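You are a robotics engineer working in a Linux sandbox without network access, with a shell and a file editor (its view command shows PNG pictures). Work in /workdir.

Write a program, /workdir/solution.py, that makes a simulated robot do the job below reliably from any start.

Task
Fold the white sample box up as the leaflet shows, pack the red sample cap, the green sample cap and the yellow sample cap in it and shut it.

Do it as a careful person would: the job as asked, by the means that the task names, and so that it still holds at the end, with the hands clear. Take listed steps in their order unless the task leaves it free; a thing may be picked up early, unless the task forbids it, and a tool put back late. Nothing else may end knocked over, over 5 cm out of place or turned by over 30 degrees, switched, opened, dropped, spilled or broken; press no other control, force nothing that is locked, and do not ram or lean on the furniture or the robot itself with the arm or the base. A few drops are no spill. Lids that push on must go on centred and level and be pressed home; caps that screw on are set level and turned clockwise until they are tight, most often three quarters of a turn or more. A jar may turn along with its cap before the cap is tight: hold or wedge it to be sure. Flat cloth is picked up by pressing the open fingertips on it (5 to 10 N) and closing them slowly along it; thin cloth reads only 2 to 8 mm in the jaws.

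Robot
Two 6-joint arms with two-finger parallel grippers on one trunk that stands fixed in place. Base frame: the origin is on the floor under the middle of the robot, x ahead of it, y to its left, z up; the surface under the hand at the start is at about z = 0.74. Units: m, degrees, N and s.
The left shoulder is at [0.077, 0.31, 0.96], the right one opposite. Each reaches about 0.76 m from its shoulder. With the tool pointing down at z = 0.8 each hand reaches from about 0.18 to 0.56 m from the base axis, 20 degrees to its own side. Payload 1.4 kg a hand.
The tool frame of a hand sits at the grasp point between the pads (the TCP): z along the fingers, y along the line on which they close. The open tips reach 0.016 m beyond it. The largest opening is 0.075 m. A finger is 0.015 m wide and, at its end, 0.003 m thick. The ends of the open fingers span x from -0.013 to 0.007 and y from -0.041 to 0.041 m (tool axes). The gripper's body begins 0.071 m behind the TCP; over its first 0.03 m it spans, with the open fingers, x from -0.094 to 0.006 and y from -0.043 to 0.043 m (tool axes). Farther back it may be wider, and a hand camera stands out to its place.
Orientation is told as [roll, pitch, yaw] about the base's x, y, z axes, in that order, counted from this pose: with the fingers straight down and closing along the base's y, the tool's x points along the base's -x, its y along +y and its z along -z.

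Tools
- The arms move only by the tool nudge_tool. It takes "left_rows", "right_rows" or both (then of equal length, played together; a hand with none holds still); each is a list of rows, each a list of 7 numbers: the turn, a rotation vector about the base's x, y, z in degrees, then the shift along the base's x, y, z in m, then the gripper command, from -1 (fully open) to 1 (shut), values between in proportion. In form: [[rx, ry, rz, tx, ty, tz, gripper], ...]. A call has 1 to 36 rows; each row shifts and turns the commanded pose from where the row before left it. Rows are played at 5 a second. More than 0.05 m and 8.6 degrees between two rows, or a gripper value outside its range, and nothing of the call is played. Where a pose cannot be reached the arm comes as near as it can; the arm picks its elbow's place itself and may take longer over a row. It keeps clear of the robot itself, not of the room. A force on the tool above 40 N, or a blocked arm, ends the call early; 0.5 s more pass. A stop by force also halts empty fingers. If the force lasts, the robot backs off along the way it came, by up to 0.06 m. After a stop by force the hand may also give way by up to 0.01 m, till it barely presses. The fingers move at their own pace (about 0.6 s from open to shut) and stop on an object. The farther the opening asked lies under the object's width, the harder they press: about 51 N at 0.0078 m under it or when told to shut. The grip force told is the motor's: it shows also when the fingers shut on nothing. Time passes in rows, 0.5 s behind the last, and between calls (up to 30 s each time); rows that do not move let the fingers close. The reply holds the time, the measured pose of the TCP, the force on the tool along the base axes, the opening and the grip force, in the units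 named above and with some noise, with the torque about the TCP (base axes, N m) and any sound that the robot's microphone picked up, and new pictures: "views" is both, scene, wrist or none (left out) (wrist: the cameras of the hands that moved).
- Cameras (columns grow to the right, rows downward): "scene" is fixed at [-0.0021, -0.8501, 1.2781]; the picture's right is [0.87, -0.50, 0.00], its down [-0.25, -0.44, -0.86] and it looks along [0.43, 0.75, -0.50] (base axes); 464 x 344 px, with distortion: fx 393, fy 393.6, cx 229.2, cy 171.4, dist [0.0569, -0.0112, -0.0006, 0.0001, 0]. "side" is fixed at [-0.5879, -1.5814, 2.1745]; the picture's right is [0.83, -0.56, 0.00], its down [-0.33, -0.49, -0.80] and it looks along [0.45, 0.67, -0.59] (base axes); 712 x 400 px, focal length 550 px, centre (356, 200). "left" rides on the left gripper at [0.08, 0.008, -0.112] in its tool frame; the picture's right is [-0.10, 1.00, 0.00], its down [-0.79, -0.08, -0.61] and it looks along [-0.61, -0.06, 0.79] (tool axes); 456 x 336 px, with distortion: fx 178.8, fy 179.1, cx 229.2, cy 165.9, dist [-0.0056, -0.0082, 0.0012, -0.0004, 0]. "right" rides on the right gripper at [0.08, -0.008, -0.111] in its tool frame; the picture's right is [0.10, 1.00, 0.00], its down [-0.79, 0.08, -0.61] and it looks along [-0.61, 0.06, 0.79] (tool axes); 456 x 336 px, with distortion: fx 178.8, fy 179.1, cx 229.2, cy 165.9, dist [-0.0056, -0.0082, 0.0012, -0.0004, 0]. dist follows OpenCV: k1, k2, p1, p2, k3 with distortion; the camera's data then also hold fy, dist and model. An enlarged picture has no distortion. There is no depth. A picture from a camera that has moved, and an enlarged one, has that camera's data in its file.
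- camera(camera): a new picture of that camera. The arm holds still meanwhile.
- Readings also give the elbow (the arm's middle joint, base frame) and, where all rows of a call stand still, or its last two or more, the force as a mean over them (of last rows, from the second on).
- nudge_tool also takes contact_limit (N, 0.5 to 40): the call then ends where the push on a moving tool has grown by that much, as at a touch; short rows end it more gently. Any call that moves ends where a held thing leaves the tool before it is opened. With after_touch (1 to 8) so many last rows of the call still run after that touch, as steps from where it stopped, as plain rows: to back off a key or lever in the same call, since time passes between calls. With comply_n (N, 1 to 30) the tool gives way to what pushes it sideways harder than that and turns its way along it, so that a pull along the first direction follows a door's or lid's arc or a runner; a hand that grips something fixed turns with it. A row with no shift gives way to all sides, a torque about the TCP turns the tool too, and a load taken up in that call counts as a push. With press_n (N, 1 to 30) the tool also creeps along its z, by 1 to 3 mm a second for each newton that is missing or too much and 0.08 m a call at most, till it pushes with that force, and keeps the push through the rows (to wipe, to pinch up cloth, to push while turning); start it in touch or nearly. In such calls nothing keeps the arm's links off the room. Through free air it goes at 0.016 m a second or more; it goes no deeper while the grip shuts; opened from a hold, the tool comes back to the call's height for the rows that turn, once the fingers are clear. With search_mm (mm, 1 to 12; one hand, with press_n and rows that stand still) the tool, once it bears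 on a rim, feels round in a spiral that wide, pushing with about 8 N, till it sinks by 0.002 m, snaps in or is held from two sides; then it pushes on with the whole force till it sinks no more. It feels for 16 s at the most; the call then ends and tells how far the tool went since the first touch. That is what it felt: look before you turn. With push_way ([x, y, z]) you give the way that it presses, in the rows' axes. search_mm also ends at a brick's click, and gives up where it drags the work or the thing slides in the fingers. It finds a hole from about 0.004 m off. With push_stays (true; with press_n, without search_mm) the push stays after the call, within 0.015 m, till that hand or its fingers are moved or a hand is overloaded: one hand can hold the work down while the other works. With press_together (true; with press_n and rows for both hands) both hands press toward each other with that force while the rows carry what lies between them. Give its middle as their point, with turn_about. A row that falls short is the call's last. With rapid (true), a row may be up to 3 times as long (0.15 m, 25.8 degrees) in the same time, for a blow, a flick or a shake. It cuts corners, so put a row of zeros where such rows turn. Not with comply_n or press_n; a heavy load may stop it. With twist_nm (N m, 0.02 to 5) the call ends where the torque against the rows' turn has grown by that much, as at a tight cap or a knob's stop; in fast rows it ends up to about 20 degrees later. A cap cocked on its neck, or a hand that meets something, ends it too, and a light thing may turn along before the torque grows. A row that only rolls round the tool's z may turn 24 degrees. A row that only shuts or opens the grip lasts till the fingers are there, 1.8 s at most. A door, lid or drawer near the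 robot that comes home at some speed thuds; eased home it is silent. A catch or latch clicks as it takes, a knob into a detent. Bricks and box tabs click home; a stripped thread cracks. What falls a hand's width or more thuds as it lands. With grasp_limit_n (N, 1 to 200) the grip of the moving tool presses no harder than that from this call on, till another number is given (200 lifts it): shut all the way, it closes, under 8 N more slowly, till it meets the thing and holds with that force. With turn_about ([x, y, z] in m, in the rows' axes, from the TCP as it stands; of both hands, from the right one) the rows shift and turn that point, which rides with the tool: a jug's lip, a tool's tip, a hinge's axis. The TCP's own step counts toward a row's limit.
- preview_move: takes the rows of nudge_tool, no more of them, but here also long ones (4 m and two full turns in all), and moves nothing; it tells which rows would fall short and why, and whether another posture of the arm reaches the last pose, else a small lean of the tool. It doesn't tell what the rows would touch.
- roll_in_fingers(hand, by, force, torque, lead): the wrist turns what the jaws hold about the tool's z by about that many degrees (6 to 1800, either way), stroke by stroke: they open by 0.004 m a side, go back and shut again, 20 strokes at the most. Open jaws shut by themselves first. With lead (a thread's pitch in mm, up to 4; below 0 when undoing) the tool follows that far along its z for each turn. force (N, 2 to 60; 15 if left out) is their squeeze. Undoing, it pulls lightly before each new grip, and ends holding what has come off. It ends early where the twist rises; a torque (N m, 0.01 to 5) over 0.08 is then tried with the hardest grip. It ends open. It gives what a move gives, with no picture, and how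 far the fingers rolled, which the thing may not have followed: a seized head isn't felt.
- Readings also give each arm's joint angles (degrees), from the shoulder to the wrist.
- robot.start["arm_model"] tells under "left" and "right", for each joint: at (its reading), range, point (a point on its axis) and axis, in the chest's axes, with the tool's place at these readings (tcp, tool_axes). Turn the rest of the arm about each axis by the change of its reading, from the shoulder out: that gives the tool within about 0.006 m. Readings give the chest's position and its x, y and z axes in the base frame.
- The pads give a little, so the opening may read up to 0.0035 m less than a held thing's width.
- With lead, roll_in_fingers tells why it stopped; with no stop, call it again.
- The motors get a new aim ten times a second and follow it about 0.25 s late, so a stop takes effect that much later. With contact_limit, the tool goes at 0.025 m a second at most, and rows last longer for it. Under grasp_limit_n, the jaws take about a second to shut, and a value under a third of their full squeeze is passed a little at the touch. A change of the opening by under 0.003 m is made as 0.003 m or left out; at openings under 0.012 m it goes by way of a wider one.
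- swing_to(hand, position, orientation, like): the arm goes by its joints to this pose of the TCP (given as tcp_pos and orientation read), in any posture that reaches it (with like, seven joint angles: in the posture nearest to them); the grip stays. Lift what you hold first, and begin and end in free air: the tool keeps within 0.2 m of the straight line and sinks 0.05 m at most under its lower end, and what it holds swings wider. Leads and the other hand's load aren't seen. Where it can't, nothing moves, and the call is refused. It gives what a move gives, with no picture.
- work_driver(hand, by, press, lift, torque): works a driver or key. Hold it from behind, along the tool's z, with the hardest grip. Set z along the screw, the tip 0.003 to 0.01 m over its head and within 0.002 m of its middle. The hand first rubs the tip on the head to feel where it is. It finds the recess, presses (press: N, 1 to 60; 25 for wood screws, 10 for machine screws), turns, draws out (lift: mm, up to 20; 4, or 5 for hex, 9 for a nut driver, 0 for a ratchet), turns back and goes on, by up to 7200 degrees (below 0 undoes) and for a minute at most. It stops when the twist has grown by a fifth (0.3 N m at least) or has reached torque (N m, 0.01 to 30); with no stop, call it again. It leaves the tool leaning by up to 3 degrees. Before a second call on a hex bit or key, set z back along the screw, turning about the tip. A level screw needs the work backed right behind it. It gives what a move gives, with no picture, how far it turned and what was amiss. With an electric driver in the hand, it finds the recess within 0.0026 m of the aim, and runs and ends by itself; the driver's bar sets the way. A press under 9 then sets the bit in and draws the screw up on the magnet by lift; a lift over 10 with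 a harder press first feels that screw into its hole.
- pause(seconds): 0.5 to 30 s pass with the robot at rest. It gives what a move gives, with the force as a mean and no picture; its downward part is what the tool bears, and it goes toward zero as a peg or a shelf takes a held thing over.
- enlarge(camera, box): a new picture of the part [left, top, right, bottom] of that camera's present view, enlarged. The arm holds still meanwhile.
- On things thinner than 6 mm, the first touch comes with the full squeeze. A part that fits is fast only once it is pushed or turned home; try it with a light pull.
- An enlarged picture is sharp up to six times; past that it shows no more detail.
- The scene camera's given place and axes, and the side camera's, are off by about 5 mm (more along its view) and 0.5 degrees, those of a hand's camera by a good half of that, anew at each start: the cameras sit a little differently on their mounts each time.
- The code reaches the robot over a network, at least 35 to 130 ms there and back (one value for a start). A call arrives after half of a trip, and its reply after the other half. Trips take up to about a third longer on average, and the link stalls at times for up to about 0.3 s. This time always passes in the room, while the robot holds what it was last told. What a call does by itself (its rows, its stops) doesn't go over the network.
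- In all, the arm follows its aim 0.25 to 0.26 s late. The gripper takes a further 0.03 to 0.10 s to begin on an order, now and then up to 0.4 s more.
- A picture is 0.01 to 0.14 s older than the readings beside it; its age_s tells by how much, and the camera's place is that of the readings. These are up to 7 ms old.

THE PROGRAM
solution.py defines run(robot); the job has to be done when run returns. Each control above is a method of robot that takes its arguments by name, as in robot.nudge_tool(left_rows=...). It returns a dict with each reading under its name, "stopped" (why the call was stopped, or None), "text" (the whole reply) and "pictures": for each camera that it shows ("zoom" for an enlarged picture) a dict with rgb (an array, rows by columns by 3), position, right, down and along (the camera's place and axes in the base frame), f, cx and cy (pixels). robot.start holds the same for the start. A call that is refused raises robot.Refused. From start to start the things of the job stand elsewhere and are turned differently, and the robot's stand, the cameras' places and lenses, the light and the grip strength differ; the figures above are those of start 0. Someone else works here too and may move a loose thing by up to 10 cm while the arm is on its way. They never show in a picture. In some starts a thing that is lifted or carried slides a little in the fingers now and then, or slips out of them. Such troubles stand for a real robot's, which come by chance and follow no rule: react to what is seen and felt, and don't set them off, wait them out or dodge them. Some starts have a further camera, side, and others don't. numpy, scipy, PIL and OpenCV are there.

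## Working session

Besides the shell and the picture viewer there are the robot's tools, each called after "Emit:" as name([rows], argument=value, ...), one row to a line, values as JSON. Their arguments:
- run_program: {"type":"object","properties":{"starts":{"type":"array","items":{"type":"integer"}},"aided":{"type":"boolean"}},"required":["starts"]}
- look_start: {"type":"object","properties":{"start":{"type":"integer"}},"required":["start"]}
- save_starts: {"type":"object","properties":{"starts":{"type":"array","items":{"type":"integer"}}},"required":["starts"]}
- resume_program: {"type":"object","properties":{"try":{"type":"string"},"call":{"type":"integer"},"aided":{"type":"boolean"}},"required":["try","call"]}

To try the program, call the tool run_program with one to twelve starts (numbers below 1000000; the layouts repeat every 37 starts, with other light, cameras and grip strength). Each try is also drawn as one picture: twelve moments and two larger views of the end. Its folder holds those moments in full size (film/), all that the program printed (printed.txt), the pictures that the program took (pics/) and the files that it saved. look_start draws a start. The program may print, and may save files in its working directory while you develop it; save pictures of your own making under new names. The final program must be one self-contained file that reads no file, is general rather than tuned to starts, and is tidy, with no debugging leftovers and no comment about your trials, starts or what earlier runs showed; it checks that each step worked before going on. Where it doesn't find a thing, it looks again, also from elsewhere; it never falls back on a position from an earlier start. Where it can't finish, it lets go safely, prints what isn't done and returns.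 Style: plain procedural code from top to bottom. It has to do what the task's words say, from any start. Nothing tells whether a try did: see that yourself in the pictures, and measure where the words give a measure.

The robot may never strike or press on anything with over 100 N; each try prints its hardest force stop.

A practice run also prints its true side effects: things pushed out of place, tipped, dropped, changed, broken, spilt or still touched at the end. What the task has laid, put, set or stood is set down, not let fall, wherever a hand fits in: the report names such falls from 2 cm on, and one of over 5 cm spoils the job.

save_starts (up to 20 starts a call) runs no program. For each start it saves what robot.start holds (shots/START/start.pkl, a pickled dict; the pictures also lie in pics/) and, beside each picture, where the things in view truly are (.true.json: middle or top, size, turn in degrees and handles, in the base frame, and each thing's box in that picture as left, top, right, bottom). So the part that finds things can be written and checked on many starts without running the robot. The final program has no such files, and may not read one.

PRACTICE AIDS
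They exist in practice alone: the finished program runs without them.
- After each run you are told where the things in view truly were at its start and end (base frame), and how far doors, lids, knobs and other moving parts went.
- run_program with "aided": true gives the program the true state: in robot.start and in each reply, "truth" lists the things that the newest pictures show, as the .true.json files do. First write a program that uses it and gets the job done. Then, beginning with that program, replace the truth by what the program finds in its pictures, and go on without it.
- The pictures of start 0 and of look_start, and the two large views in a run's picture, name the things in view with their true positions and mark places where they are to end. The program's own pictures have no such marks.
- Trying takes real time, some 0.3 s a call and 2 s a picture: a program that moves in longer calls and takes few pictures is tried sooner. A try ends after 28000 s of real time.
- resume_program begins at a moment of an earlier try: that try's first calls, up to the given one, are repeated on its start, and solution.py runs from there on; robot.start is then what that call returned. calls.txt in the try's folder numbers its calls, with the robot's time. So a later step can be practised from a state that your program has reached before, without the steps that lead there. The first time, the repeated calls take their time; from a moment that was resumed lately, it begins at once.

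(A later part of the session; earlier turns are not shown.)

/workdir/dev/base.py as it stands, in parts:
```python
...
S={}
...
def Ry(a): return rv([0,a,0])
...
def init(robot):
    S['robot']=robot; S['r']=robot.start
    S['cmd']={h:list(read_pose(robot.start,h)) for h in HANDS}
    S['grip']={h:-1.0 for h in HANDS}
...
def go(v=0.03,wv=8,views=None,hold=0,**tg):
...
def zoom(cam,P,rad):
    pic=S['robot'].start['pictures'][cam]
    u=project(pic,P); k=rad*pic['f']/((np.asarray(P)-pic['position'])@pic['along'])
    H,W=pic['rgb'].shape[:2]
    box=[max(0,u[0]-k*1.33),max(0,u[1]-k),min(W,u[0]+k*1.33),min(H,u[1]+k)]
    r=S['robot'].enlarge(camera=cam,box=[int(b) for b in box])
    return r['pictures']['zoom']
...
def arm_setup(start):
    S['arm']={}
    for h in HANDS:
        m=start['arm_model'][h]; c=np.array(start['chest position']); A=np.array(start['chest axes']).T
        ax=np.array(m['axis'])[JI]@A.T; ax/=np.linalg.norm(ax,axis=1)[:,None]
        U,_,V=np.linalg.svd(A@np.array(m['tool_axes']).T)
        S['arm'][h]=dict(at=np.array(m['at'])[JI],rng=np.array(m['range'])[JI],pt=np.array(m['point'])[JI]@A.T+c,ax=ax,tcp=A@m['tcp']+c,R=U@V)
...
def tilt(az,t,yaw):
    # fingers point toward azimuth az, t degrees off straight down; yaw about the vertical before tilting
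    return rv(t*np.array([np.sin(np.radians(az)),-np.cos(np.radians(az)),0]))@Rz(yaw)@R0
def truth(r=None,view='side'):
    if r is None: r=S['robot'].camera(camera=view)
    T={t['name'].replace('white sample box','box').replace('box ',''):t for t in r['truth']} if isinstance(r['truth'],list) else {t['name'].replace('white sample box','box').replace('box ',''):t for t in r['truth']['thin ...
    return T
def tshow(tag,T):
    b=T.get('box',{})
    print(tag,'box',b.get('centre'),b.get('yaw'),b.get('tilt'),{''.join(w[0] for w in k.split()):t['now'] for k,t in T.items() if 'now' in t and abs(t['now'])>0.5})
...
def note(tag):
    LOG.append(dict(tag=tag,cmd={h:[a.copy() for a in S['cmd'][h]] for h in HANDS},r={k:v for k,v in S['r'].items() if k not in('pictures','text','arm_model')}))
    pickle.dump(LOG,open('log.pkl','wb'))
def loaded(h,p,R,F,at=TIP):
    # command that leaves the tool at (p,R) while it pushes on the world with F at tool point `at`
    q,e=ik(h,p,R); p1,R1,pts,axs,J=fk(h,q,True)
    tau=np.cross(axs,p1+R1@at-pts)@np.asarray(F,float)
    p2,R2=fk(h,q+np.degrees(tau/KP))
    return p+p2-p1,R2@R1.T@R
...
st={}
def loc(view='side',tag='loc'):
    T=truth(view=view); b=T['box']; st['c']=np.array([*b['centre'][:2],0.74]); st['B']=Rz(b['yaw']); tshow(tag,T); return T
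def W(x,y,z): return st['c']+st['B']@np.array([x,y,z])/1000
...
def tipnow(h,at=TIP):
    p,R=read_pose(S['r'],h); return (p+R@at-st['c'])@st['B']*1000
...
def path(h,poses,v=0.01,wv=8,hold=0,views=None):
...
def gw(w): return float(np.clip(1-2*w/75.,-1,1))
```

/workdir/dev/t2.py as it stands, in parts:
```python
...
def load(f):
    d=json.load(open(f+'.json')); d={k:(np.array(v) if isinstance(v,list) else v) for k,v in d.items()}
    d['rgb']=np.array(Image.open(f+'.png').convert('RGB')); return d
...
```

Emit:
run_program(starts=[2], aided=true)

```text
start 2: the program ran to its end; ended at 27 s after 28 calls; force stops 0; side effects: sample carton is still touched; picture: runs/013_start2/film.png
truly, at the start (base frame, m): white sample box middle [0.409, -0.18, 0.741], turned 172.0 degrees; red sample cap middle [0.278, 0.177, 0.753], turned 145.0 degrees; white sample box inside top [0.409, -0.182, 0.743], turned 172.0 degrees; green sample cap middle [0.496, 0.147, 0.753], turned 28.0 degrees; yellow sample cap middle [0.381, 0.129, 0.753], turned 1.0 degrees; white sample box right side middle [0.298, -0.164, 0.741], turned to 0.0 degrees (shut 90.0, open 0.0); white sample box right front ear middle [0.315, -0.048, 0.741], turned to -0.0 degrees (shut 90.0, open 0.0); white sample box front wall middle [0.426, -0.064, 0.741], turned to -0.0 degrees (shut 90.0, open 0.0); white sample box right back ear middle [0.282, -0.28, 0.741], turned to 0.0 degrees (shut 90.0, open 0.0); purple paste jar middle [0.235, 0.345, 0.759], turned -90.0 degrees; white sample box inner wall middle [0.434, -0.007, 0.741], turned to 0.0 degrees (shut 90.0, open 0.0); white sample box wall top middle [0.43, -0.035, 0.741], turned to -0.0 degrees (shut 90.0,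 open 0.0); white sample box back wall middle [0.393, -0.296, 0.741], turned to -0.0 degrees (shut 90.0, open 0.0); white sample box left side middle [0.52, -0.196, 0.741], turned to 0.0 degrees (shut 90.0, open 0.0); teal box middle [0.42, 0.43, 0.767], turned -90.0 degrees; white sample box left front ear middle [0.537, -0.08, 0.741], turned to -0.0 degrees (shut 90.0, open 0.0)
truly, at the end (base frame, m): white sample box middle [0.41, -0.179, 0.741], turned 172.0 degrees; red sample cap middle [0.278, 0.177, 0.753], turned 145.0 degrees; white sample box inside top [0.409, -0.181, 0.743], turned 172.0 degrees; green sample cap middle [0.496, 0.147, 0.753], turned 28.0 degrees; yellow sample cap middle [0.381, 0.129, 0.753], turned 1.0 degrees; white sample box right side middle [0.299, -0.163, 0.742], turned to 0.0 degrees (shut 90.0, open 0.0); white sample box right back ear middle [0.282, -0.279, 0.742], turned to 0.0 degrees (shut 90.0, open 0.0); white sample box right front ear middle [0.315, -0.047, 0.742], turned to -0.0 degrees (shut 90.0, open 0.0); white sample box back wall middle [0.393, -0.295, 0.741], turned to 0.0 degrees (shut 90.0, open 0.0); white sample box front wall middle [0.426, -0.063, 0.742], turned to 0.0 degrees (shut 90.0, open 0.0); white sample box wall top middle [0.43, -0.035, 0.742], turned to -0.0 degrees (shut 90.0, open 0.0); white sample box right lid wing middle [0.275, -0.395, 0.742], turned to 0.0 degrees (shut 90.0, open 0.0); white sample box left side middle [0.521, -0.195, 0.742], turned to 0.0 degrees (shut 90.0, open 0.0); white sample box inner wall middle [0.435, -0.006, 0.742], turned to -0.0 degrees (shut 90.0, open 0.0); white sample box lid middle [0.377, -0.406, 0.742], turned to -0.0 degrees (shut 90.0, open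 0.0); white sample box left back ear middle [0.504, -0.311, 0.742], turned to 0.0 degrees (shut 90.0, open 0.0)
truly, parts that move: white sample box right side turns from 90 (shut) to 0 (open) degrees: 0 at the start, 0 to 12.8 on the way, 0 at the end; white sample box right front ear turns from 90 (shut) to 0 (open) degrees: -0 at the start, -0 to -0 on the way, -0 at the end; white sample box front wall turns from 90 (shut) to 0 (open) degrees: -0 at the start, -0 to -0 on the way, 0 at the end; white sample box right back ear turns from 90 (shut) to 0 (open) degrees: 0 at the start, 0 to 0 on the way, 0 at the end; white sample box inner wall turns from 90 (shut) to 0 (open) degrees: 0 at the start, 0 to 0 on the way, -0 at the end; white sample box wall top turns from 90 (shut) to 0 (open) degrees: -0 at the start, -0 to -0 on the way, -0 at the end; white sample box back wall turns from 90 (shut) to 0 (open) degrees: -0 at the start, -0 to -0 on the way, 0 at the end; white sample box left side turns from 90 (shut) to 0 (open) degrees: 0 at the start, 0 to 0 on the way, 0 at the end
loc box [0.409, -0.18, 0.741] 172.0 0 {}
down in [76.6 22.   4.4] out [151.4  21.8   3. ] F [ 2.  -0.6 14.1] T [-0.01  0.5   0.02] w 0.0749 0.1
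close70 in [77.  22.1  3.9] out [146.8  21.8   2.1] F [ 2.   0.1 11.1] T [-0.01  0.39 -0.02] w 0.0698 0.2
close66 in [78.1 21.8  4.3] out [143.5  21.5   1.8] F [ 0.7 -0.3 10.6] T [ 0.02  0.37 -0.02] w 0.0655 0.0
close62 in [78.7 21.2  4. ] out [140.2  20.9   1.2] F [ 0.6 -0.3 11. ] T [-0.01  0.34  0.01] w 0.0616 0.1
t box [0.408, -0.179, 0.741] 172.0 0 {}
lift-1 in [79.2 21.7  4.1] out [139.   21.4   2.7] F [0.9 0.8 8.4] T [0.02 0.33 0.02] w 0.0598 6.6
t box [0.408, -0.179, 0.741] 172.0 0 {'rs': 1.6}
lift2 in [79.2 21.6  4.2] out [139.   21.4   5.8] F [1.  0.3 7.6] T [0.   0.34 0.  ] w 0.0598 6.3
t box [0.408, -0.179, 0.741] 172.0 0 {'rs': 4.9}
lift5 in [81.2 21.9  4. ] out [138.   21.7   8.5] F [1.  0.5 7.4] T [0.01 0.31 0.01] w 0.0569 6.3
t box [0.409, -0.179, 0.741] 172.0 0 {'rs': 7.9}
lift10 in [81.2 21.6  4.2] out [136.9  21.3  13.4] F [1.  0.7 7.7] T [0.   0.35 0.04] w 0.0565 4.4
t box [0.409, -0.179, 0.741] 172.0 0 {'rs': 12.8}
lift15 in [83.2 21.   4.6] out [134.9  21.   17.6] F [0.5 0.6 8.3] T [ 0.04  0.22 -0.01] w 0.0533 0.1
t box [0.41, -0.179, 0.741] 172.0 0 {}
lift22 in [83.1 21.1  4.8] out [132.8  21.4  24. ] F [0.2 0.7 8.3] T [0.08 0.15 0.01] w 0.0533 0.1
t box [0.41, -0.179, 0.741] 172.0 0 {}
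lift30 in [83.6 20.9  5.1] out [127.5  21.   29.1] F [0.2 0.3 9.6] T [0.01 0.18 0.01] w 0.05 0.0
t box [0.41, -0.179, 0.741] 172.0 0 {}
rel box [0.41, -0.179, 0.741] 172.0 0 {}
```

```bash
cd /workdir; cat > dev/e6.py <<'E'
def run(robot):
    init(robot); arm_setup(robot.start); loc()
    B=st['B']; Y=20; sg=-1
    def pin(xin,z,ang,w,F,wc=None):
        R=B@Ry(-ang*sg)@B.T@tilt(0,0,82)
        s=np.sign(R[:,1]@B[:,0])*sg
        at=np.array([0,-s*w/2000,0.016])
        p,Rc=loaded('right',W(xin*sg,Y,z)-R@at,R,B@np.array(F,float),at)
        st['at']=at
        return p,Rc,gw(w if wc is None else wc)
    def sq(tag):
        r=S['r']; note(tag); w=r['right_gripper_width']; a=st['at'].copy(); a[1]=np.sign(a[1])*w/2; b=a*[1,-1,1]
        print(tag,'in',tipnow('right',a).round(1),'out',tipnow('right',b).round(1),'F',(np.array(r['right_mean force'])@B).round(1),'T',(np.array(r['right_ft_torque'])@B).round(2),'w',w,r['right_grasp_force'])
    go(right=pin(68,80,0,75,(0,0,0))); go(right=pin(68,15,0,75,(0,0,0)))
    path('right',[pin(68,3,-3,75,(0,0,0)),pin(68,3,-3,75,(0,0,-10))],v=0.006,hold=3); sq('down')
    a0=-3
    for k in range(6):
        T=(np.array(S['r']['right_ft_torque'])@B)[1]*sg
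        if T<0.2: break
        a0-=1; path('right',[pin(68,3,a0,75,(0,0,-10))],hold=3); sq('rock')
    w=75
    while S['r']['right_grasp_force']<4 and w>56:
        w-=3.2; path('right',[pin(68+max(0,70-w),3,a0,w,(0,0,-10))],hold=4); sq('close%d'%w)
    zoom('scene',W(110*sg,Y,15),0.04); tshow('t',truth())
    P=[]; d0=138-w
    for a in np.arange(a0+2,45,3.):
        d=max(0,86.4-d0-a*0.35); th=np.radians(a+3)
        L=53; ch=np.hypot(L*np.cos(th)+d,L*np.sin(th))
        P.append(pin(86.4-d,3,a,ch,(0,0,-10),ch-1.5))
    path('right',P,v=0.05,hold=3); sq('lift'); tshow('t',truth(robot.enlarge(camera='scene',box=[220,150,320,250])))
    path('right',[pin(82,3,43,75,(0,0,-8))],hold=4); tshow('rel',truth())
E
cat dev/base.py dev/e6.py > solution.py
```

```text
(no output)
```

Emit:
run_program(starts=[2], aided=true)

```text
start 2: the program ran to its end; ended at 24 s after 16 calls; force stops 0; side effects: sample carton is still touched; picture: runs/014_start2/film.png
truly, at the start (base frame, m): white sample box middle [0.409, -0.18, 0.741], turned 172.0 degrees; red sample cap middle [0.278, 0.177, 0.753], turned 145.0 degrees; white sample box inside top [0.409, -0.182, 0.743], turned 172.0 degrees; green sample cap middle [0.496, 0.147, 0.753], turned 28.0 degrees; yellow sample cap middle [0.381, 0.129, 0.753], turned 1.0 degrees; white sample box right side middle [0.298, -0.164, 0.741], turned to 0.0 degrees (shut 90.0, open 0.0); white sample box right front ear middle [0.315, -0.048, 0.741], turned to -0.0 degrees (shut 90.0, open 0.0); white sample box front wall middle [0.426, -0.064, 0.741], turned to -0.0 degrees (shut 90.0, open 0.0); white sample box right back ear middle [0.282, -0.28, 0.741], turned to 0.0 degrees (shut 90.0, open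 0.0); purple paste jar middle [0.235, 0.345, 0.759], turned -90.0 degrees; white sample box inner wall middle [0.434, -0.007, 0.741], turned to 0.0 degrees (shut 90.0, open 0.0); white sample box wall top middle [0.43, -0.035, 0.741], turned to -0.0 degrees (shut 90.0, open 0.0); white sample box back wall middle [0.393, -0.296, 0.741], turned to -0.0 degrees (shut 90.0, open 0.0); white sample box left side middle [0.52, -0.196, 0.741], turned to 0.0 degrees (shut 90.0, open 0.0); teal box middle [0.42, 0.43, 0.767], turned -90.0 degrees; white sample box left front ear middle [0.537, -0.08, 0.741], turned to -0.0 degrees (shut 90.0, open 0.0)
truly, at the end (base frame, m): white sample box middle [0.408, -0.18, 0.741], turned 172.0 degrees; red sample cap middle [0.278, 0.177, 0.753], turned 145.0 degrees; white sample box inside top [0.408, -0.181, 0.743], turned 172.0 degrees; green sample cap middle [0.496, 0.147, 0.753], turned 28.0 degrees; yellow sample cap middle [0.381, 0.129, 0.753], turned 1.0 degrees; white sample box left side middle [0.519, -0.195, 0.742], turned to 0.0 degrees (shut 90.0, open 0.0); white sample box left back ear middle [0.503, -0.311, 0.742], turned to 0.0 degrees (shut 90.0, open 0.0); white sample box left front ear middle [0.535, -0.079, 0.742], turned to 0.0 degrees (shut 90.0, open 0.0); white sample box back wall middle [0.392, -0.296, 0.742], turned to 0.0 degrees (shut 90.0, open 0.0); white sample box front wall middle [0.424, -0.064, 0.742], turned to 0.0 degrees (shut 90.0, open 0.0); white sample box wall top middle [0.428, -0.035, 0.742], turned to -0.0 degrees (shut 90.0, open 0.0); white sample box right side middle [0.297, -0.164, 0.742], turned to 0.0 degrees (shut 90.0, open 0.0); white sample box left lid wing middle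 [0.477, -0.424, 0.742], turned to 0.0 degrees (shut 90.0, open 0.0); white sample box inner wall middle [0.432, -0.007, 0.742], turned to -0.0 degrees (shut 90.0, open 0.0); white sample box lid middle [0.377, -0.407, 0.742], turned to -0.0 degrees (shut 90.0, open 0.0); white sample box right back ear middle [0.281, -0.28, 0.742], turned to 0.0 degrees (shut 90.0, open 0.0)
truly, parts that move: white sample box right side turns from 90 (shut) to 0 (open) degrees: 0 at the start, 0 to 0 on the way, 0 at the end; white sample box right front ear turns from 90 (shut) to 0 (open) degrees: -0 at the start, -0 to -0 on the way, -0 at the end; white sample box front wall turns from 90 (shut) to 0 (open) degrees: -0 at the start, -0 to -0 on the way, 0 at the end; white sample box right back ear turns from 90 (shut) to 0 (open) degrees: 0 at the start, 0 to 0 on the way, 0 at the end; white sample box inner wall turns from 90 (shut) to 0 (open) degrees: 0 at the start, 0 to 0 on the way, -0 at the end; white sample box wall top turns from 90 (shut) to 0 (open) degrees: -0 at the start, -0 to -0 on the way, -0 at the end; white sample box back wall turns from 90 (shut) to 0 (open) degrees: -0 at the start, -0 to -0 on the way, 0 at the end; white sample box left side turns from 90 (shut) to 0 (open) degrees: 0 at the start, 0 to 0 on the way, 0 at the end
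loc box [0.409, -0.18, 0.741] 172.0 0 {}
down in [-67.3  17.3   4.5] out [-142.1   17.9    0.9] F [ 2.6 -0.   9.9] T [ 0.03  0.33 -0.01] w 0.0749 0.1
close71 in [-70.3  17.2   3.7] out [-141.8   17.7    0.6] F [ 1.9 -0.   9.7] T [ 0.02  0.34 -0.03] w 0.0716 0.2
close68 in [-72.3  17.    3.3] out [-140.6   17.4    0.7] F [-1.2 -0.8 11.4] T [ 0.04 -0.42 -0.07] w 0.0684 0.1
close65 in [-73.2  17.2   3.2] out [-139.    17.5    0.6] F [ 1.1  0.3 10. ] T [ 0.05 -0.2  -0.04] w 0.0659 1.9
close62 in [-76.5  17.4   3.5] out [-138.    17.8    0.7] F [2.1 0.9 8.9] T [ 0.03  0.21 -0.04] w 0.0616 0.3
close58 in [-79.   17.    3.3] out [-137.6   17.3    0.7] F [1.6 0.5 8.8] T [ 0.06  0.17 -0.03] w 0.0587 0.1
close55 in [-80.8  17.1   3.2] out [-137.2   17.3    0.6] F [ 0.9  0.3 10. ] T [ 0.07 -0.2  -0.07] w 0.0565 3.8
t box [0.409, -0.18, 0.741] 172.0 0 {}
lift in [-81.4  16.9   3.5] out [-118.9   16.6   38.2] F [ 4.  -0.1 13.9] T [-0.02 -0.3  -0.01] w 0.0511 0.0
t box [0.408, -0.18, 0.741] 172.0 0 {}
rel box [0.408, -0.18, 0.741] 172.0 0 {}
```

```bash
cd /workdir; ls; ls dev runs; cat dev/base.py; cat dev/e6.py
```

```text
dev
pics
runs
shots
solution.py
start0
dev:
base.py
e1.py
e2.py
e3.py
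e4.py
e5.py
e6.py
fitkp.py
kin.py
mont.py
t1.py
t2.py
t3.py
t4.py

runs:
003_start0
004_start0
005_start2
006_start2
007_start2
008_start18
009_start18
010_start21
011_start18
012_start2
013_start2
014_start2
import numpy as np, cv2, pickle, time, json
from scipy.spatial.transform import Rotation as Rot
R0=np.diag([-1.,1,-1])
HANDS=('left','right')
S={}
def rv(v): return Rot.from_rotvec(np.radians(np.asarray(v,float))).as_matrix()
def Rz(a): return rv([0,0,a])
def Rx(a): return rv([a,0,0])
def Ry(a): return rv([0,a,0])
def unit(v):
    v=np.asarray(v,float); return v/np.linalg.norm(v)
def read_pose(r,h):
    return np.array(r[h+'_tcp_pos']), Rot.from_euler('xyz',r[h+'_orientation'],degrees=True).as_matrix()@R0
def init(robot):
    S['robot']=robot; S['r']=robot.start
    S['cmd']={h:list(read_pose(robot.start,h)) for h in HANDS}
    S['grip']={h:-1.0 for h in HANDS}
def frame(z,y):
    z=unit(z); y=np.asarray(y,float); y=unit(y-z*(y@z)); return np.column_stack([np.cross(y,z),y,z])
def rows_to(h,p,R,g,n):
    p0,Ra=S['cmd'][h]
    w=np.degrees(Rot.from_matrix(R@Ra.T).as_rotvec())
    return [[*(w/n),*((p-p0)/n),g]]*n
def go(v=0.03,wv=8,views=None,hold=0,**tg):
    n=1
    for h,(p,R,g) in tg.items():
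        p0,Ra=S['cmd'][h]
        n=max(n,int(np.ceil(np.linalg.norm(np.array(p)-p0)/v)),int(np.ceil(np.degrees(Rot.from_matrix(R@Ra.T).magnitude())/wv)))
    rows={h:rows_to(h,np.array(p,float),R,g,n)+[[0,0,0,0,0,0,g]]*hold for h,(p,R,g) in tg.items()}
    n+=hold
    for i in range(0,n,36):
        kw={h+'_rows':[[float(x) for x in r] for r in rows[h][i:i+36]] for h in rows}
        if views and i+36>=n: kw['views']=views
        r=S['robot'].nudge_tool(**kw); S['r']=r
        if r['stopped']: print('STOP',r['stopped'])
    for h,(p,R,g) in tg.items(): S['cmd'][h]=[np.array(p,float),R]; S['grip'][h]=g
    return r
def project(pic,P):
    d=np.asarray(P,float)-pic['position']
    x=d@pic['right']/(d@pic['along']); y=d@pic['down']/(d@pic['along'])
    if pic.get('dist') is not None:
        k1,k2,p1,p2,k3=pic['dist']; r2=x*x+y*y; k=1+k1*r2+k2*r2*r2+k3*r2**3
        x,y=x*k+2*p1*x*y+p2*(r2+2*x*x),y*k+p1*(r2+2*y*y)+2*p2*x*y
    return np.stack([pic['f']*x+pic['cx'],pic.get('fy',pic['f'])*y+pic['cy']],-1)
def zoom(cam,P,rad):
    pic=S['robot'].start['pictures'][cam]
    u=project(pic,P); k=rad*pic['f']/((np.asarray(P)-pic['position'])@pic['along'])
    H,W=pic['rgb'].shape[:2]
    box=[max(0,u[0]-k*1.33),max(0,u[1]-k),min(W,u[0]+k*1.33),min(H,u[1]+k)]
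    r=S['robot'].enlarge(camera=cam,box=[int(b) for b in box])
    return r['pictures']['zoom']
def show(tag,h):
    r=S['r']; p,R=read_pose(r,h); pc,Rc=S['cmd'][h]
    print(tag,h,r['clock'],'p',p.round(4),'err',((p-pc)*1000).round(1),np.degrees(Rot.from_matrix(R@Rc.T).as_rotvec()).round(1),'F',r[h+'_contact_force'],'w',r[h+'_gripper_width'],'q',r[h+'_joint angles'])
JI=[0,1,3,4,5,6]
def arm_setup(start):
    S['arm']={}
    for h in HANDS:
        m=start['arm_model'][h]; c=np.array(start['chest position']); A=np.array(start['chest axes']).T
        ax=np.array(m['axis'])[JI]@A.T; ax/=np.linalg.norm(ax,axis=1)[:,None]
        U,_,V=np.linalg.svd(A@np.array(m['tool_axes']).T)
        S['arm'][h]=dict(at=np.array(m['at'])[JI],rng=np.array(m['range'])[JI],pt=np.array(m['point'])[JI]@A.T+c,ax=ax,tcp=A@m['tcp']+c,R=U@V)
def rodr(a,t):
    K=np.array([[0,-a[2],a[1]],[a[2],0,-a[0]],[-a[1],a[0],0]]); return np.eye(3)+np.sin(t)*K+(1-np.cos(t))*K@K
def fk(h,q,full=False):
    m=S['arm'][h]; R=np.eye(3); t=np.zeros(3); pts=[]; axs=[]
    for i in range(6):
        pts.append(R@m['pt'][i]+t); axs.append(R@m['ax'][i])
        Q=rodr(m['ax'][i],np.radians(q[i]-m['at'][i]))
        t=t+R@(m['pt'][i]-Q@m['pt'][i]); R=R@Q
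    p=R@m['tcp']+t; Rt=R@m['R']
    if not full: return p,Rt
    pts=np.array(pts); axs=np.array(axs)
    return p,Rt,pts,axs,np.vstack([np.cross(axs,p-pts).T,axs.T])
def ik(h,p,R,q0=None):
    m=S['arm'][h]
    if q0 is None:
        a=np.degrees(np.arctan2(p[1]-m['pt'][0][1],p[0]-m['pt'][0][0]))*m['ax'][0][2]
        q0=[a,45,85,40,90,0]
    q=np.array(q0,float)
    for it in range(60):
        pc,Rc,_,_,J=fk(h,q,True)
        e=np.r_[p-pc,0.2*Rot.from_matrix(R@Rc.T).as_rotvec()]
        if np.linalg.norm(e)<2e-5: break
        J=J*np.array([1,1,1,.2,.2,.2])[:,None]
        dq=np.degrees(np.linalg.solve(J.T@J+1e-5*np.eye(6),J.T@e))
        q=np.clip(q+dq*min(1,20/np.abs(dq).max()),m['rng'][:,0],m['rng'][:,1])
    return q,np.linalg.norm(e)
def tilt(az,t,yaw):
    # fingers point toward azimuth az, t degrees off straight down; yaw about the vertical before tilting
    return rv(t*np.array([np.sin(np.radians(az)),-np.cos(np.radians(az)),0]))@Rz(yaw)@R0
def truth(r=None,view='side'):
    if r is None: r=S['robot'].camera(camera=view)
    T={t['name'].replace('white sample box','box').replace('box ',''):t for t in r['truth']} if isinstance(r['truth'],list) else {t['name'].replace('white sample box','box').replace('box ',''):t for t in r['truth']['things']}
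    return T
def tshow(tag,T):
    b=T.get('box',{})
    print(tag,'box',b.get('centre'),b.get('yaw'),b.get('tilt'),{''.join(w[0] for w in k.split()):t['now'] for k,t in T.items() if 'now' in t and abs(t['now'])>0.5})
TIP=np.array([0,0,0.016])
KP=np.array([80,80,80,10,10,10.])
LOG=[]
def note(tag):
    LOG.append(dict(tag=tag,cmd={h:[a.copy() for a in S['cmd'][h]] for h in HANDS},r={k:v for k,v in S['r'].items() if k not in('pictures','text','arm_model')}))
    pickle.dump(LOG,open('log.pkl','wb'))
def loaded(h,p,R,F,at=TIP):
    # command that leaves the tool at (p,R) while it pushes on the world with F at tool point `at`
    q,e=ik(h,p,R); p1,R1,pts,axs,J=fk(h,q,True)
    tau=np.cross(axs,p1+R1@at-pts)@np.asarray(F,float)
    p2,R2=fk(h,q+np.degrees(tau/KP))
    return p+p2-p1,R2@R1.T@R
def delta(p0,Ra,p,R,g):
    return [float(x) for x in (*np.degrees(Rot.from_matrix(R@Ra.T).as_rotvec()),*(p-p0),g)]
st={}
def loc(view='side',tag='loc'):
    T=truth(view=view); b=T['box']; st['c']=np.array([*b['centre'][:2],0.74]); st['B']=Rz(b['yaw']); tshow(tag,T); return T
def W(x,y,z): return st['c']+st['B']@np.array([x,y,z])/1000
def tp(h,x,y,z,R,F=(0,0,0),g=1,at=TIP):
    return (*loaded(h,W(x,y,z)-R@at,R,st['B']@np.array(F,float),at),g)
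def tipnow(h,at=TIP):
    p,R=read_pose(S['r'],h); return (p+R@at-st['c'])@st['B']*1000
def sh(tag,h='right'):
    r=S['r']; pc,Rc=S['cmd'][h]; note(tag)
    print(tag,'tip',tipnow(h).round(1),'cmd',((pc+Rc@TIP-st['c'])@st['B']*1000).round(1),'F',(np.array(r.get(h+'_mean force',r[h+'_contact_force']))@st['B']).round(1))
def path(h,poses,v=0.01,wv=8,hold=0,views=None):
    rows=[]
    for p,R,g in poses:
        p0,Ra=S['cmd'][h]
        n=max(1,int(np.ceil(np.linalg.norm(np.array(p)-p0)/v)),int(np.ceil(np.degrees(Rot.from_matrix(R@Ra.T).magnitude())/wv)))
        rows+=rows_to(h,np.array(p,float),R,g,n); S['cmd'][h]=[np.array(p,float),R]; S['grip'][h]=g
    rows+=[[0,0,0,0,0,0,g]]*hold
    for i in range(0,len(rows),36):
        kw={h+'_rows':[[float(x) for x in r] for r in rows[i:i+36]]}
        if views and i+36>=len(rows): kw['views']=views
        r=S['robot'].nudge_tool(**kw); S['r']=r
        if r['stopped']: print('STOP',r['stopped'])
    return r
def cs(a): return np.cos(np.radians(a)),np.sin(np.radians(a))
def gw(w): return float(np.clip(1-2*w/75.,-1,1))
def run(robot):
    init(robot); arm_setup(robot.start); loc()
    B=st['B']; Y=20; sg=-1
    def pin(xin,z,ang,w,F,wc=None):
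        R=B@Ry(-ang*sg)@B.T@tilt(0,0,82)
        s=np.sign(R[:,1]@B[:,0])*sg
        at=np.array([0,-s*w/2000,0.016])
        p,Rc=loaded('right',W(xin*sg,Y,z)-R@at,R,B@np.array(F,float),at)
        st['at']=at
        return p,Rc,gw(w if wc is None else wc)
    def sq(tag):
        r=S['r']; note(tag); w=r['right_gripper_width']; a=st['at'].copy(); a[1]=np.sign(a[1])*w/2; b=a*[1,-1,1]
        print(tag,'in',tipnow('right',a).round(1),'out',tipnow('right',b).round(1),'F',(np.array(r['right_mean force'])@B).round(1),'T',(np.array(r['right_ft_torque'])@B).round(2),'w',w,r['right_grasp_force'])
    go(right=pin(68,80,0,75,(0,0,0))); go(right=pin(68,15,0,75,(0,0,0)))
    path('right',[pin(68,3,-3,75,(0,0,0)),pin(68,3,-3,75,(0,0,-10))],v=0.006,hold=3); sq('down')
    a0=-3
    for k in range(6):
        T=(np.array(S['r']['right_ft_torque'])@B)[1]*sg
        if T<0.2: break
        a0-=1; path('right',[pin(68,3,a0,75,(0,0,-10))],hold=3); sq('rock')
    w=75
    while S['r']['right_grasp_force']<4 and w>56:
        w-=3.2; path('right',[pin(68+max(0,70-w),3,a0,w,(0,0,-10))],hold=4); sq('close%d'%w)
    zoom('scene',W(110*sg,Y,15),0.04); tshow('t',truth())
    P=[]; d0=138-w
    for a in np.arange(a0+2,45,3.):
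        d=max(0,86.4-d0-a*0.35); th=np.radians(a+3)
        L=53; ch=np.hypot(L*np.cos(th)+d,L*np.sin(th))
        P.append(pin(86.4-d,3,a,ch,(0,0,-10),ch-1.5))
    path('right',P,v=0.05,hold=3); sq('lift'); tshow('t',truth(robot.enlarge(camera='scene',box=[220,150,320,250])))
    path('right',[pin(82,3,43,75,(0,0,-8))],hold=4); tshow('rel',truth())
```

View /workdir/start0/pics/000_scene.png

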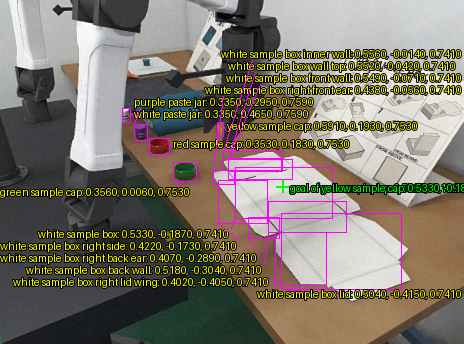

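```bash
cd /workdir; python3 - <<'E'
import json
t=json.load(open('shots/2/pics/000_side.true.json')) if True else None
T=t if isinstance(t,list) else t['things']
for x in T[:4]: print(x)
print([ (x['name'][-14:],x.get('now')) for x in T])
E
ls shots/2/pics; tail -20 runs/013_start2/printed.txt; tail -20 runs/014_start2/printed.txt; cat runs/014_start2/calls.txt | head -20
```

```text
{'name': 'white sample box', 'centre': [0.409, -0.18, 0.741], 'size': [0.173, 0.183, 0.003], 'yaw': 172.0, 'tilt': 0, 'foot_top_z': [0.74, 0.743], 'box': [354, 202, 425, 242]}
{'name': 'red sample cap', 'centre': [0.278, 0.177, 0.753], 'size': [0.058, 0.058, 0.026], 'yaw': 145.0, 'tilt': 0, 'foot_top_z': [0.74, 0.766], 'box': [313, 169, 318, 182]}
{'name': 'white sample box inside', 'top': [0.409, -0.182, 0.743], 'size': [0.146, 0.146], 'yaw': 172.0}
{'name': 'green sample cap', 'centre': [0.496, 0.147, 0.753], 'size': [0.058, 0.058, 0.026], 'yaw': 28.0, 'tilt': 0, 'foot_top_z': [0.74, 0.766], 'box': [360, 160, 376, 173]}
[('ite sample box', None), ('red sample cap', None), ('ple box inside', None), ('een sample cap', None), ('low sample cap', None), ('box right side', 0.0), ('ight front ear', -0.0), ('box front wall', -0.0), ('right back ear', 0.0), ('rple paste jar', None), ('box inner wall', 0.0), ('e box wall top', -0.0), (' box back wall', -0.0), (' box left side', 0.0), ('teal box', None), ('left front ear', -0.0)]
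000_left.json
000_left.png
000_left.true.json
000_right.json
000_right.png
000_right.true.json
000_scene.json
000_scene.png
000_scene.true.json
000_side.json
000_side.png
000_side.true.json
down in [76.6 22.   4.4] out [151.4  21.8   3. ] F [ 2.  -0.6 14.1] T [-0.01  0.5   0.02] w 0.0749 0.1
close70 in [77.  22.1  3.9] out [146.8  21.8   2.1] F [ 2.   0.1 11.1] T [-0.01  0.39 -0.02] w 0.0698 0.2
close66 in [78.1 21.8  4.3] out [143.5  21.5   1.8] F [ 0.7 -0.3 10.6] T [ 0.02  0.37 -0.02] w 0.0655 0.0
close62 in [78.7 21.2  4. ] out [140.2  20.9   1.2] F [ 0.6 -0.3 11. ] T [-0.01  0.34  0.01] w 0.0616 0.1
t box [0.408, -0.179, 0.741] 172.0 0 {}
lift-1 in [79.2 21.7  4.1] out [139.   21.4   2.7] F [0.9 0.8 8.4] T [0.02 0.33 0.02] w 0.0598 6.6
t box [0.408, -0.179, 0.741] 172.0 0 {'rs': 1.6}
lift2 in [79.2 21.6  4.2] out [139.   21.4   5.8] F [1.  0.3 7.6] T [0.   0.34 0.  ] w 0.0598 6.3
t box [0.408, -0.179, 0.741] 172.0 0 {'rs': 4.9}
lift5 in [81.2 21.9  4. ] out [138.   21.7   8.5] F [1.  0.5 7.4] T [0.01 0.31 0.01] w 0.0569 6.3
t box [0.409, -0.179, 0.741] 172.0 0 {'rs': 7.9}
lift10 in [81.2 21.6  4.2] out [136.9  21.3  13.4] F [1.  0.7 7.7] T [0.   0.35 0.04] w 0.0565 4.4
t box [0.409, -0.179, 0.741] 172.0 0 {'rs': 12.8}
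lift15 in [83.2 21.   4.6] out [134.9  21.   17.6] F [0.5 0.6 8.3] T [ 0.04  0.22 -0.01] w 0.0533 0.1
t box [0.41, -0.179, 0.741] 172.0 0 {}
lift22 in [83.1 21.1  4.8] out [132.8  21.4  24. ] F [0.2 0.7 8.3] T [0.08 0.15 0.01] w 0.0533 0.1
t box [0.41, -0.179, 0.741] 172.0 0 {}
lift30 in [83.6 20.9  5.1] out [127.5  21.   29.1] F [0.2 0.3 9.6] T [0.01 0.18 0.01] w 0.05 0.0
t box [0.41, -0.179, 0.741] 172.0 0 {}
rel box [0.41, -0.179, 0.741] 172.0 0 {}
loc box [0.409, -0.18, 0.741] 172.0 0 {}
down in [-67.3  17.3   4.5] out [-142.1   17.9    0.9] F [ 2.6 -0.   9.9] T [ 0.03  0.33 -0.01] w 0.0749 0.1
close71 in [-70.3  17.2   3.7] out [-141.8   17.7    0.6] F [ 1.9 -0.   9.7] T [ 0.02  0.34 -0.03] w 0.0716 0.2
close68 in [-72.3  17.    3.3] out [-140.6   17.4    0.7] F [-1.2 -0.8 11.4] T [ 0.04 -0.42 -0.07] w 0.0684 0.1
close65 in [-73.2  17.2   3.2] out [-139.    17.5    0.6] F [ 1.1  0.3 10. ] T [ 0.05 -0.2  -0.04] w 0.0659 1.9
close62 in [-76.5  17.4   3.5] out [-138.    17.8    0.7] F [2.1 0.9 8.9] T [ 0.03  0.21 -0.04] w 0.0616 0.3
close58 in [-79.   17.    3.3] out [-137.6   17.3    0.7] F [1.6 0.5 8.8] T [ 0.06  0.17 -0.03] w 0.0587 0.1
close55 in [-80.8  17.1   3.2] out [-137.2   17.3    0.6] F [ 0.9  0.3 10. ] T [ 0.07 -0.2  -0.07] w 0.0565 3.8
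t box [0.409, -0.18, 0.741] 172.0 0 {}
lift in [-81.4  16.9   3.5] out [-118.9   16.6   38.2] F [ 4.  -0.1 13.9] T [-0.02 -0.3  -0.01] w 0.0511 0.0
t box [0.408, -0.18, 0.741] 172.0 0 {}
rel box [0.408, -0.18, 0.741] 172.0 0 {}
1 0.1 s camera
2 3.0 s nudge_tool
3 4.2 s nudge_tool
4 7.0 s nudge_tool
5 8.7 s nudge_tool
6 10.4 s nudge_tool
7 12.1 s nudge_tool
8 13.7 s nudge_tool
9 15.4 s nudge_tool
10 17.0 s nudge_tool
11 17.2 s enlarge
12 17.3 s camera
13 21.8 s nudge_tool
14 21.9 s enlarge
15 24.0 s nudge_tool
16 24.1 s camera
```

```bash
cd /workdir; ls pics | head -50; ls runs/014_start2 runs/014_start2/pics runs/013_start2/pics
```

```text
all0.png
all1.png
blank.png
leaf.png
m.png
runs/013_start2/pics:
000_left.json
000_left.png
000_right.json
000_right.png
000_scene.json
000_scene.png
000_side.json
000_side.png
001_side.json
001_side.png
009_zoom.json
009_zoom.png
011_side.json
011_side.png
013_side.json
013_side.png
015_side.json
015_side.png
016_zoom.json
016_zoom.png
019_side.json
019_side.png
021_side.json
021_side.png
022_zoom.json
022_zoom.png
024_side.json
024_side.png
027_side.json
027_side.png
029_side.json
029_side.png
030_zoom.json
030_zoom.png
032_side.json
032_side.png

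runs/014_start2:
calls.txt
film
film.png
log.pkl
pics
printed.txt
solution.py

runs/014_start2/pics:
000_left.json
000_left.png
000_right.json
000_right.png
000_scene.json
000_scene.png
000_side.json
000_side.png
001_side.json
001_side.png
013_zoom.json
013_zoom.png
015_side.json
015_side.png
017_zoom.json
017_zoom.png
020_side.json
020_side.png
```

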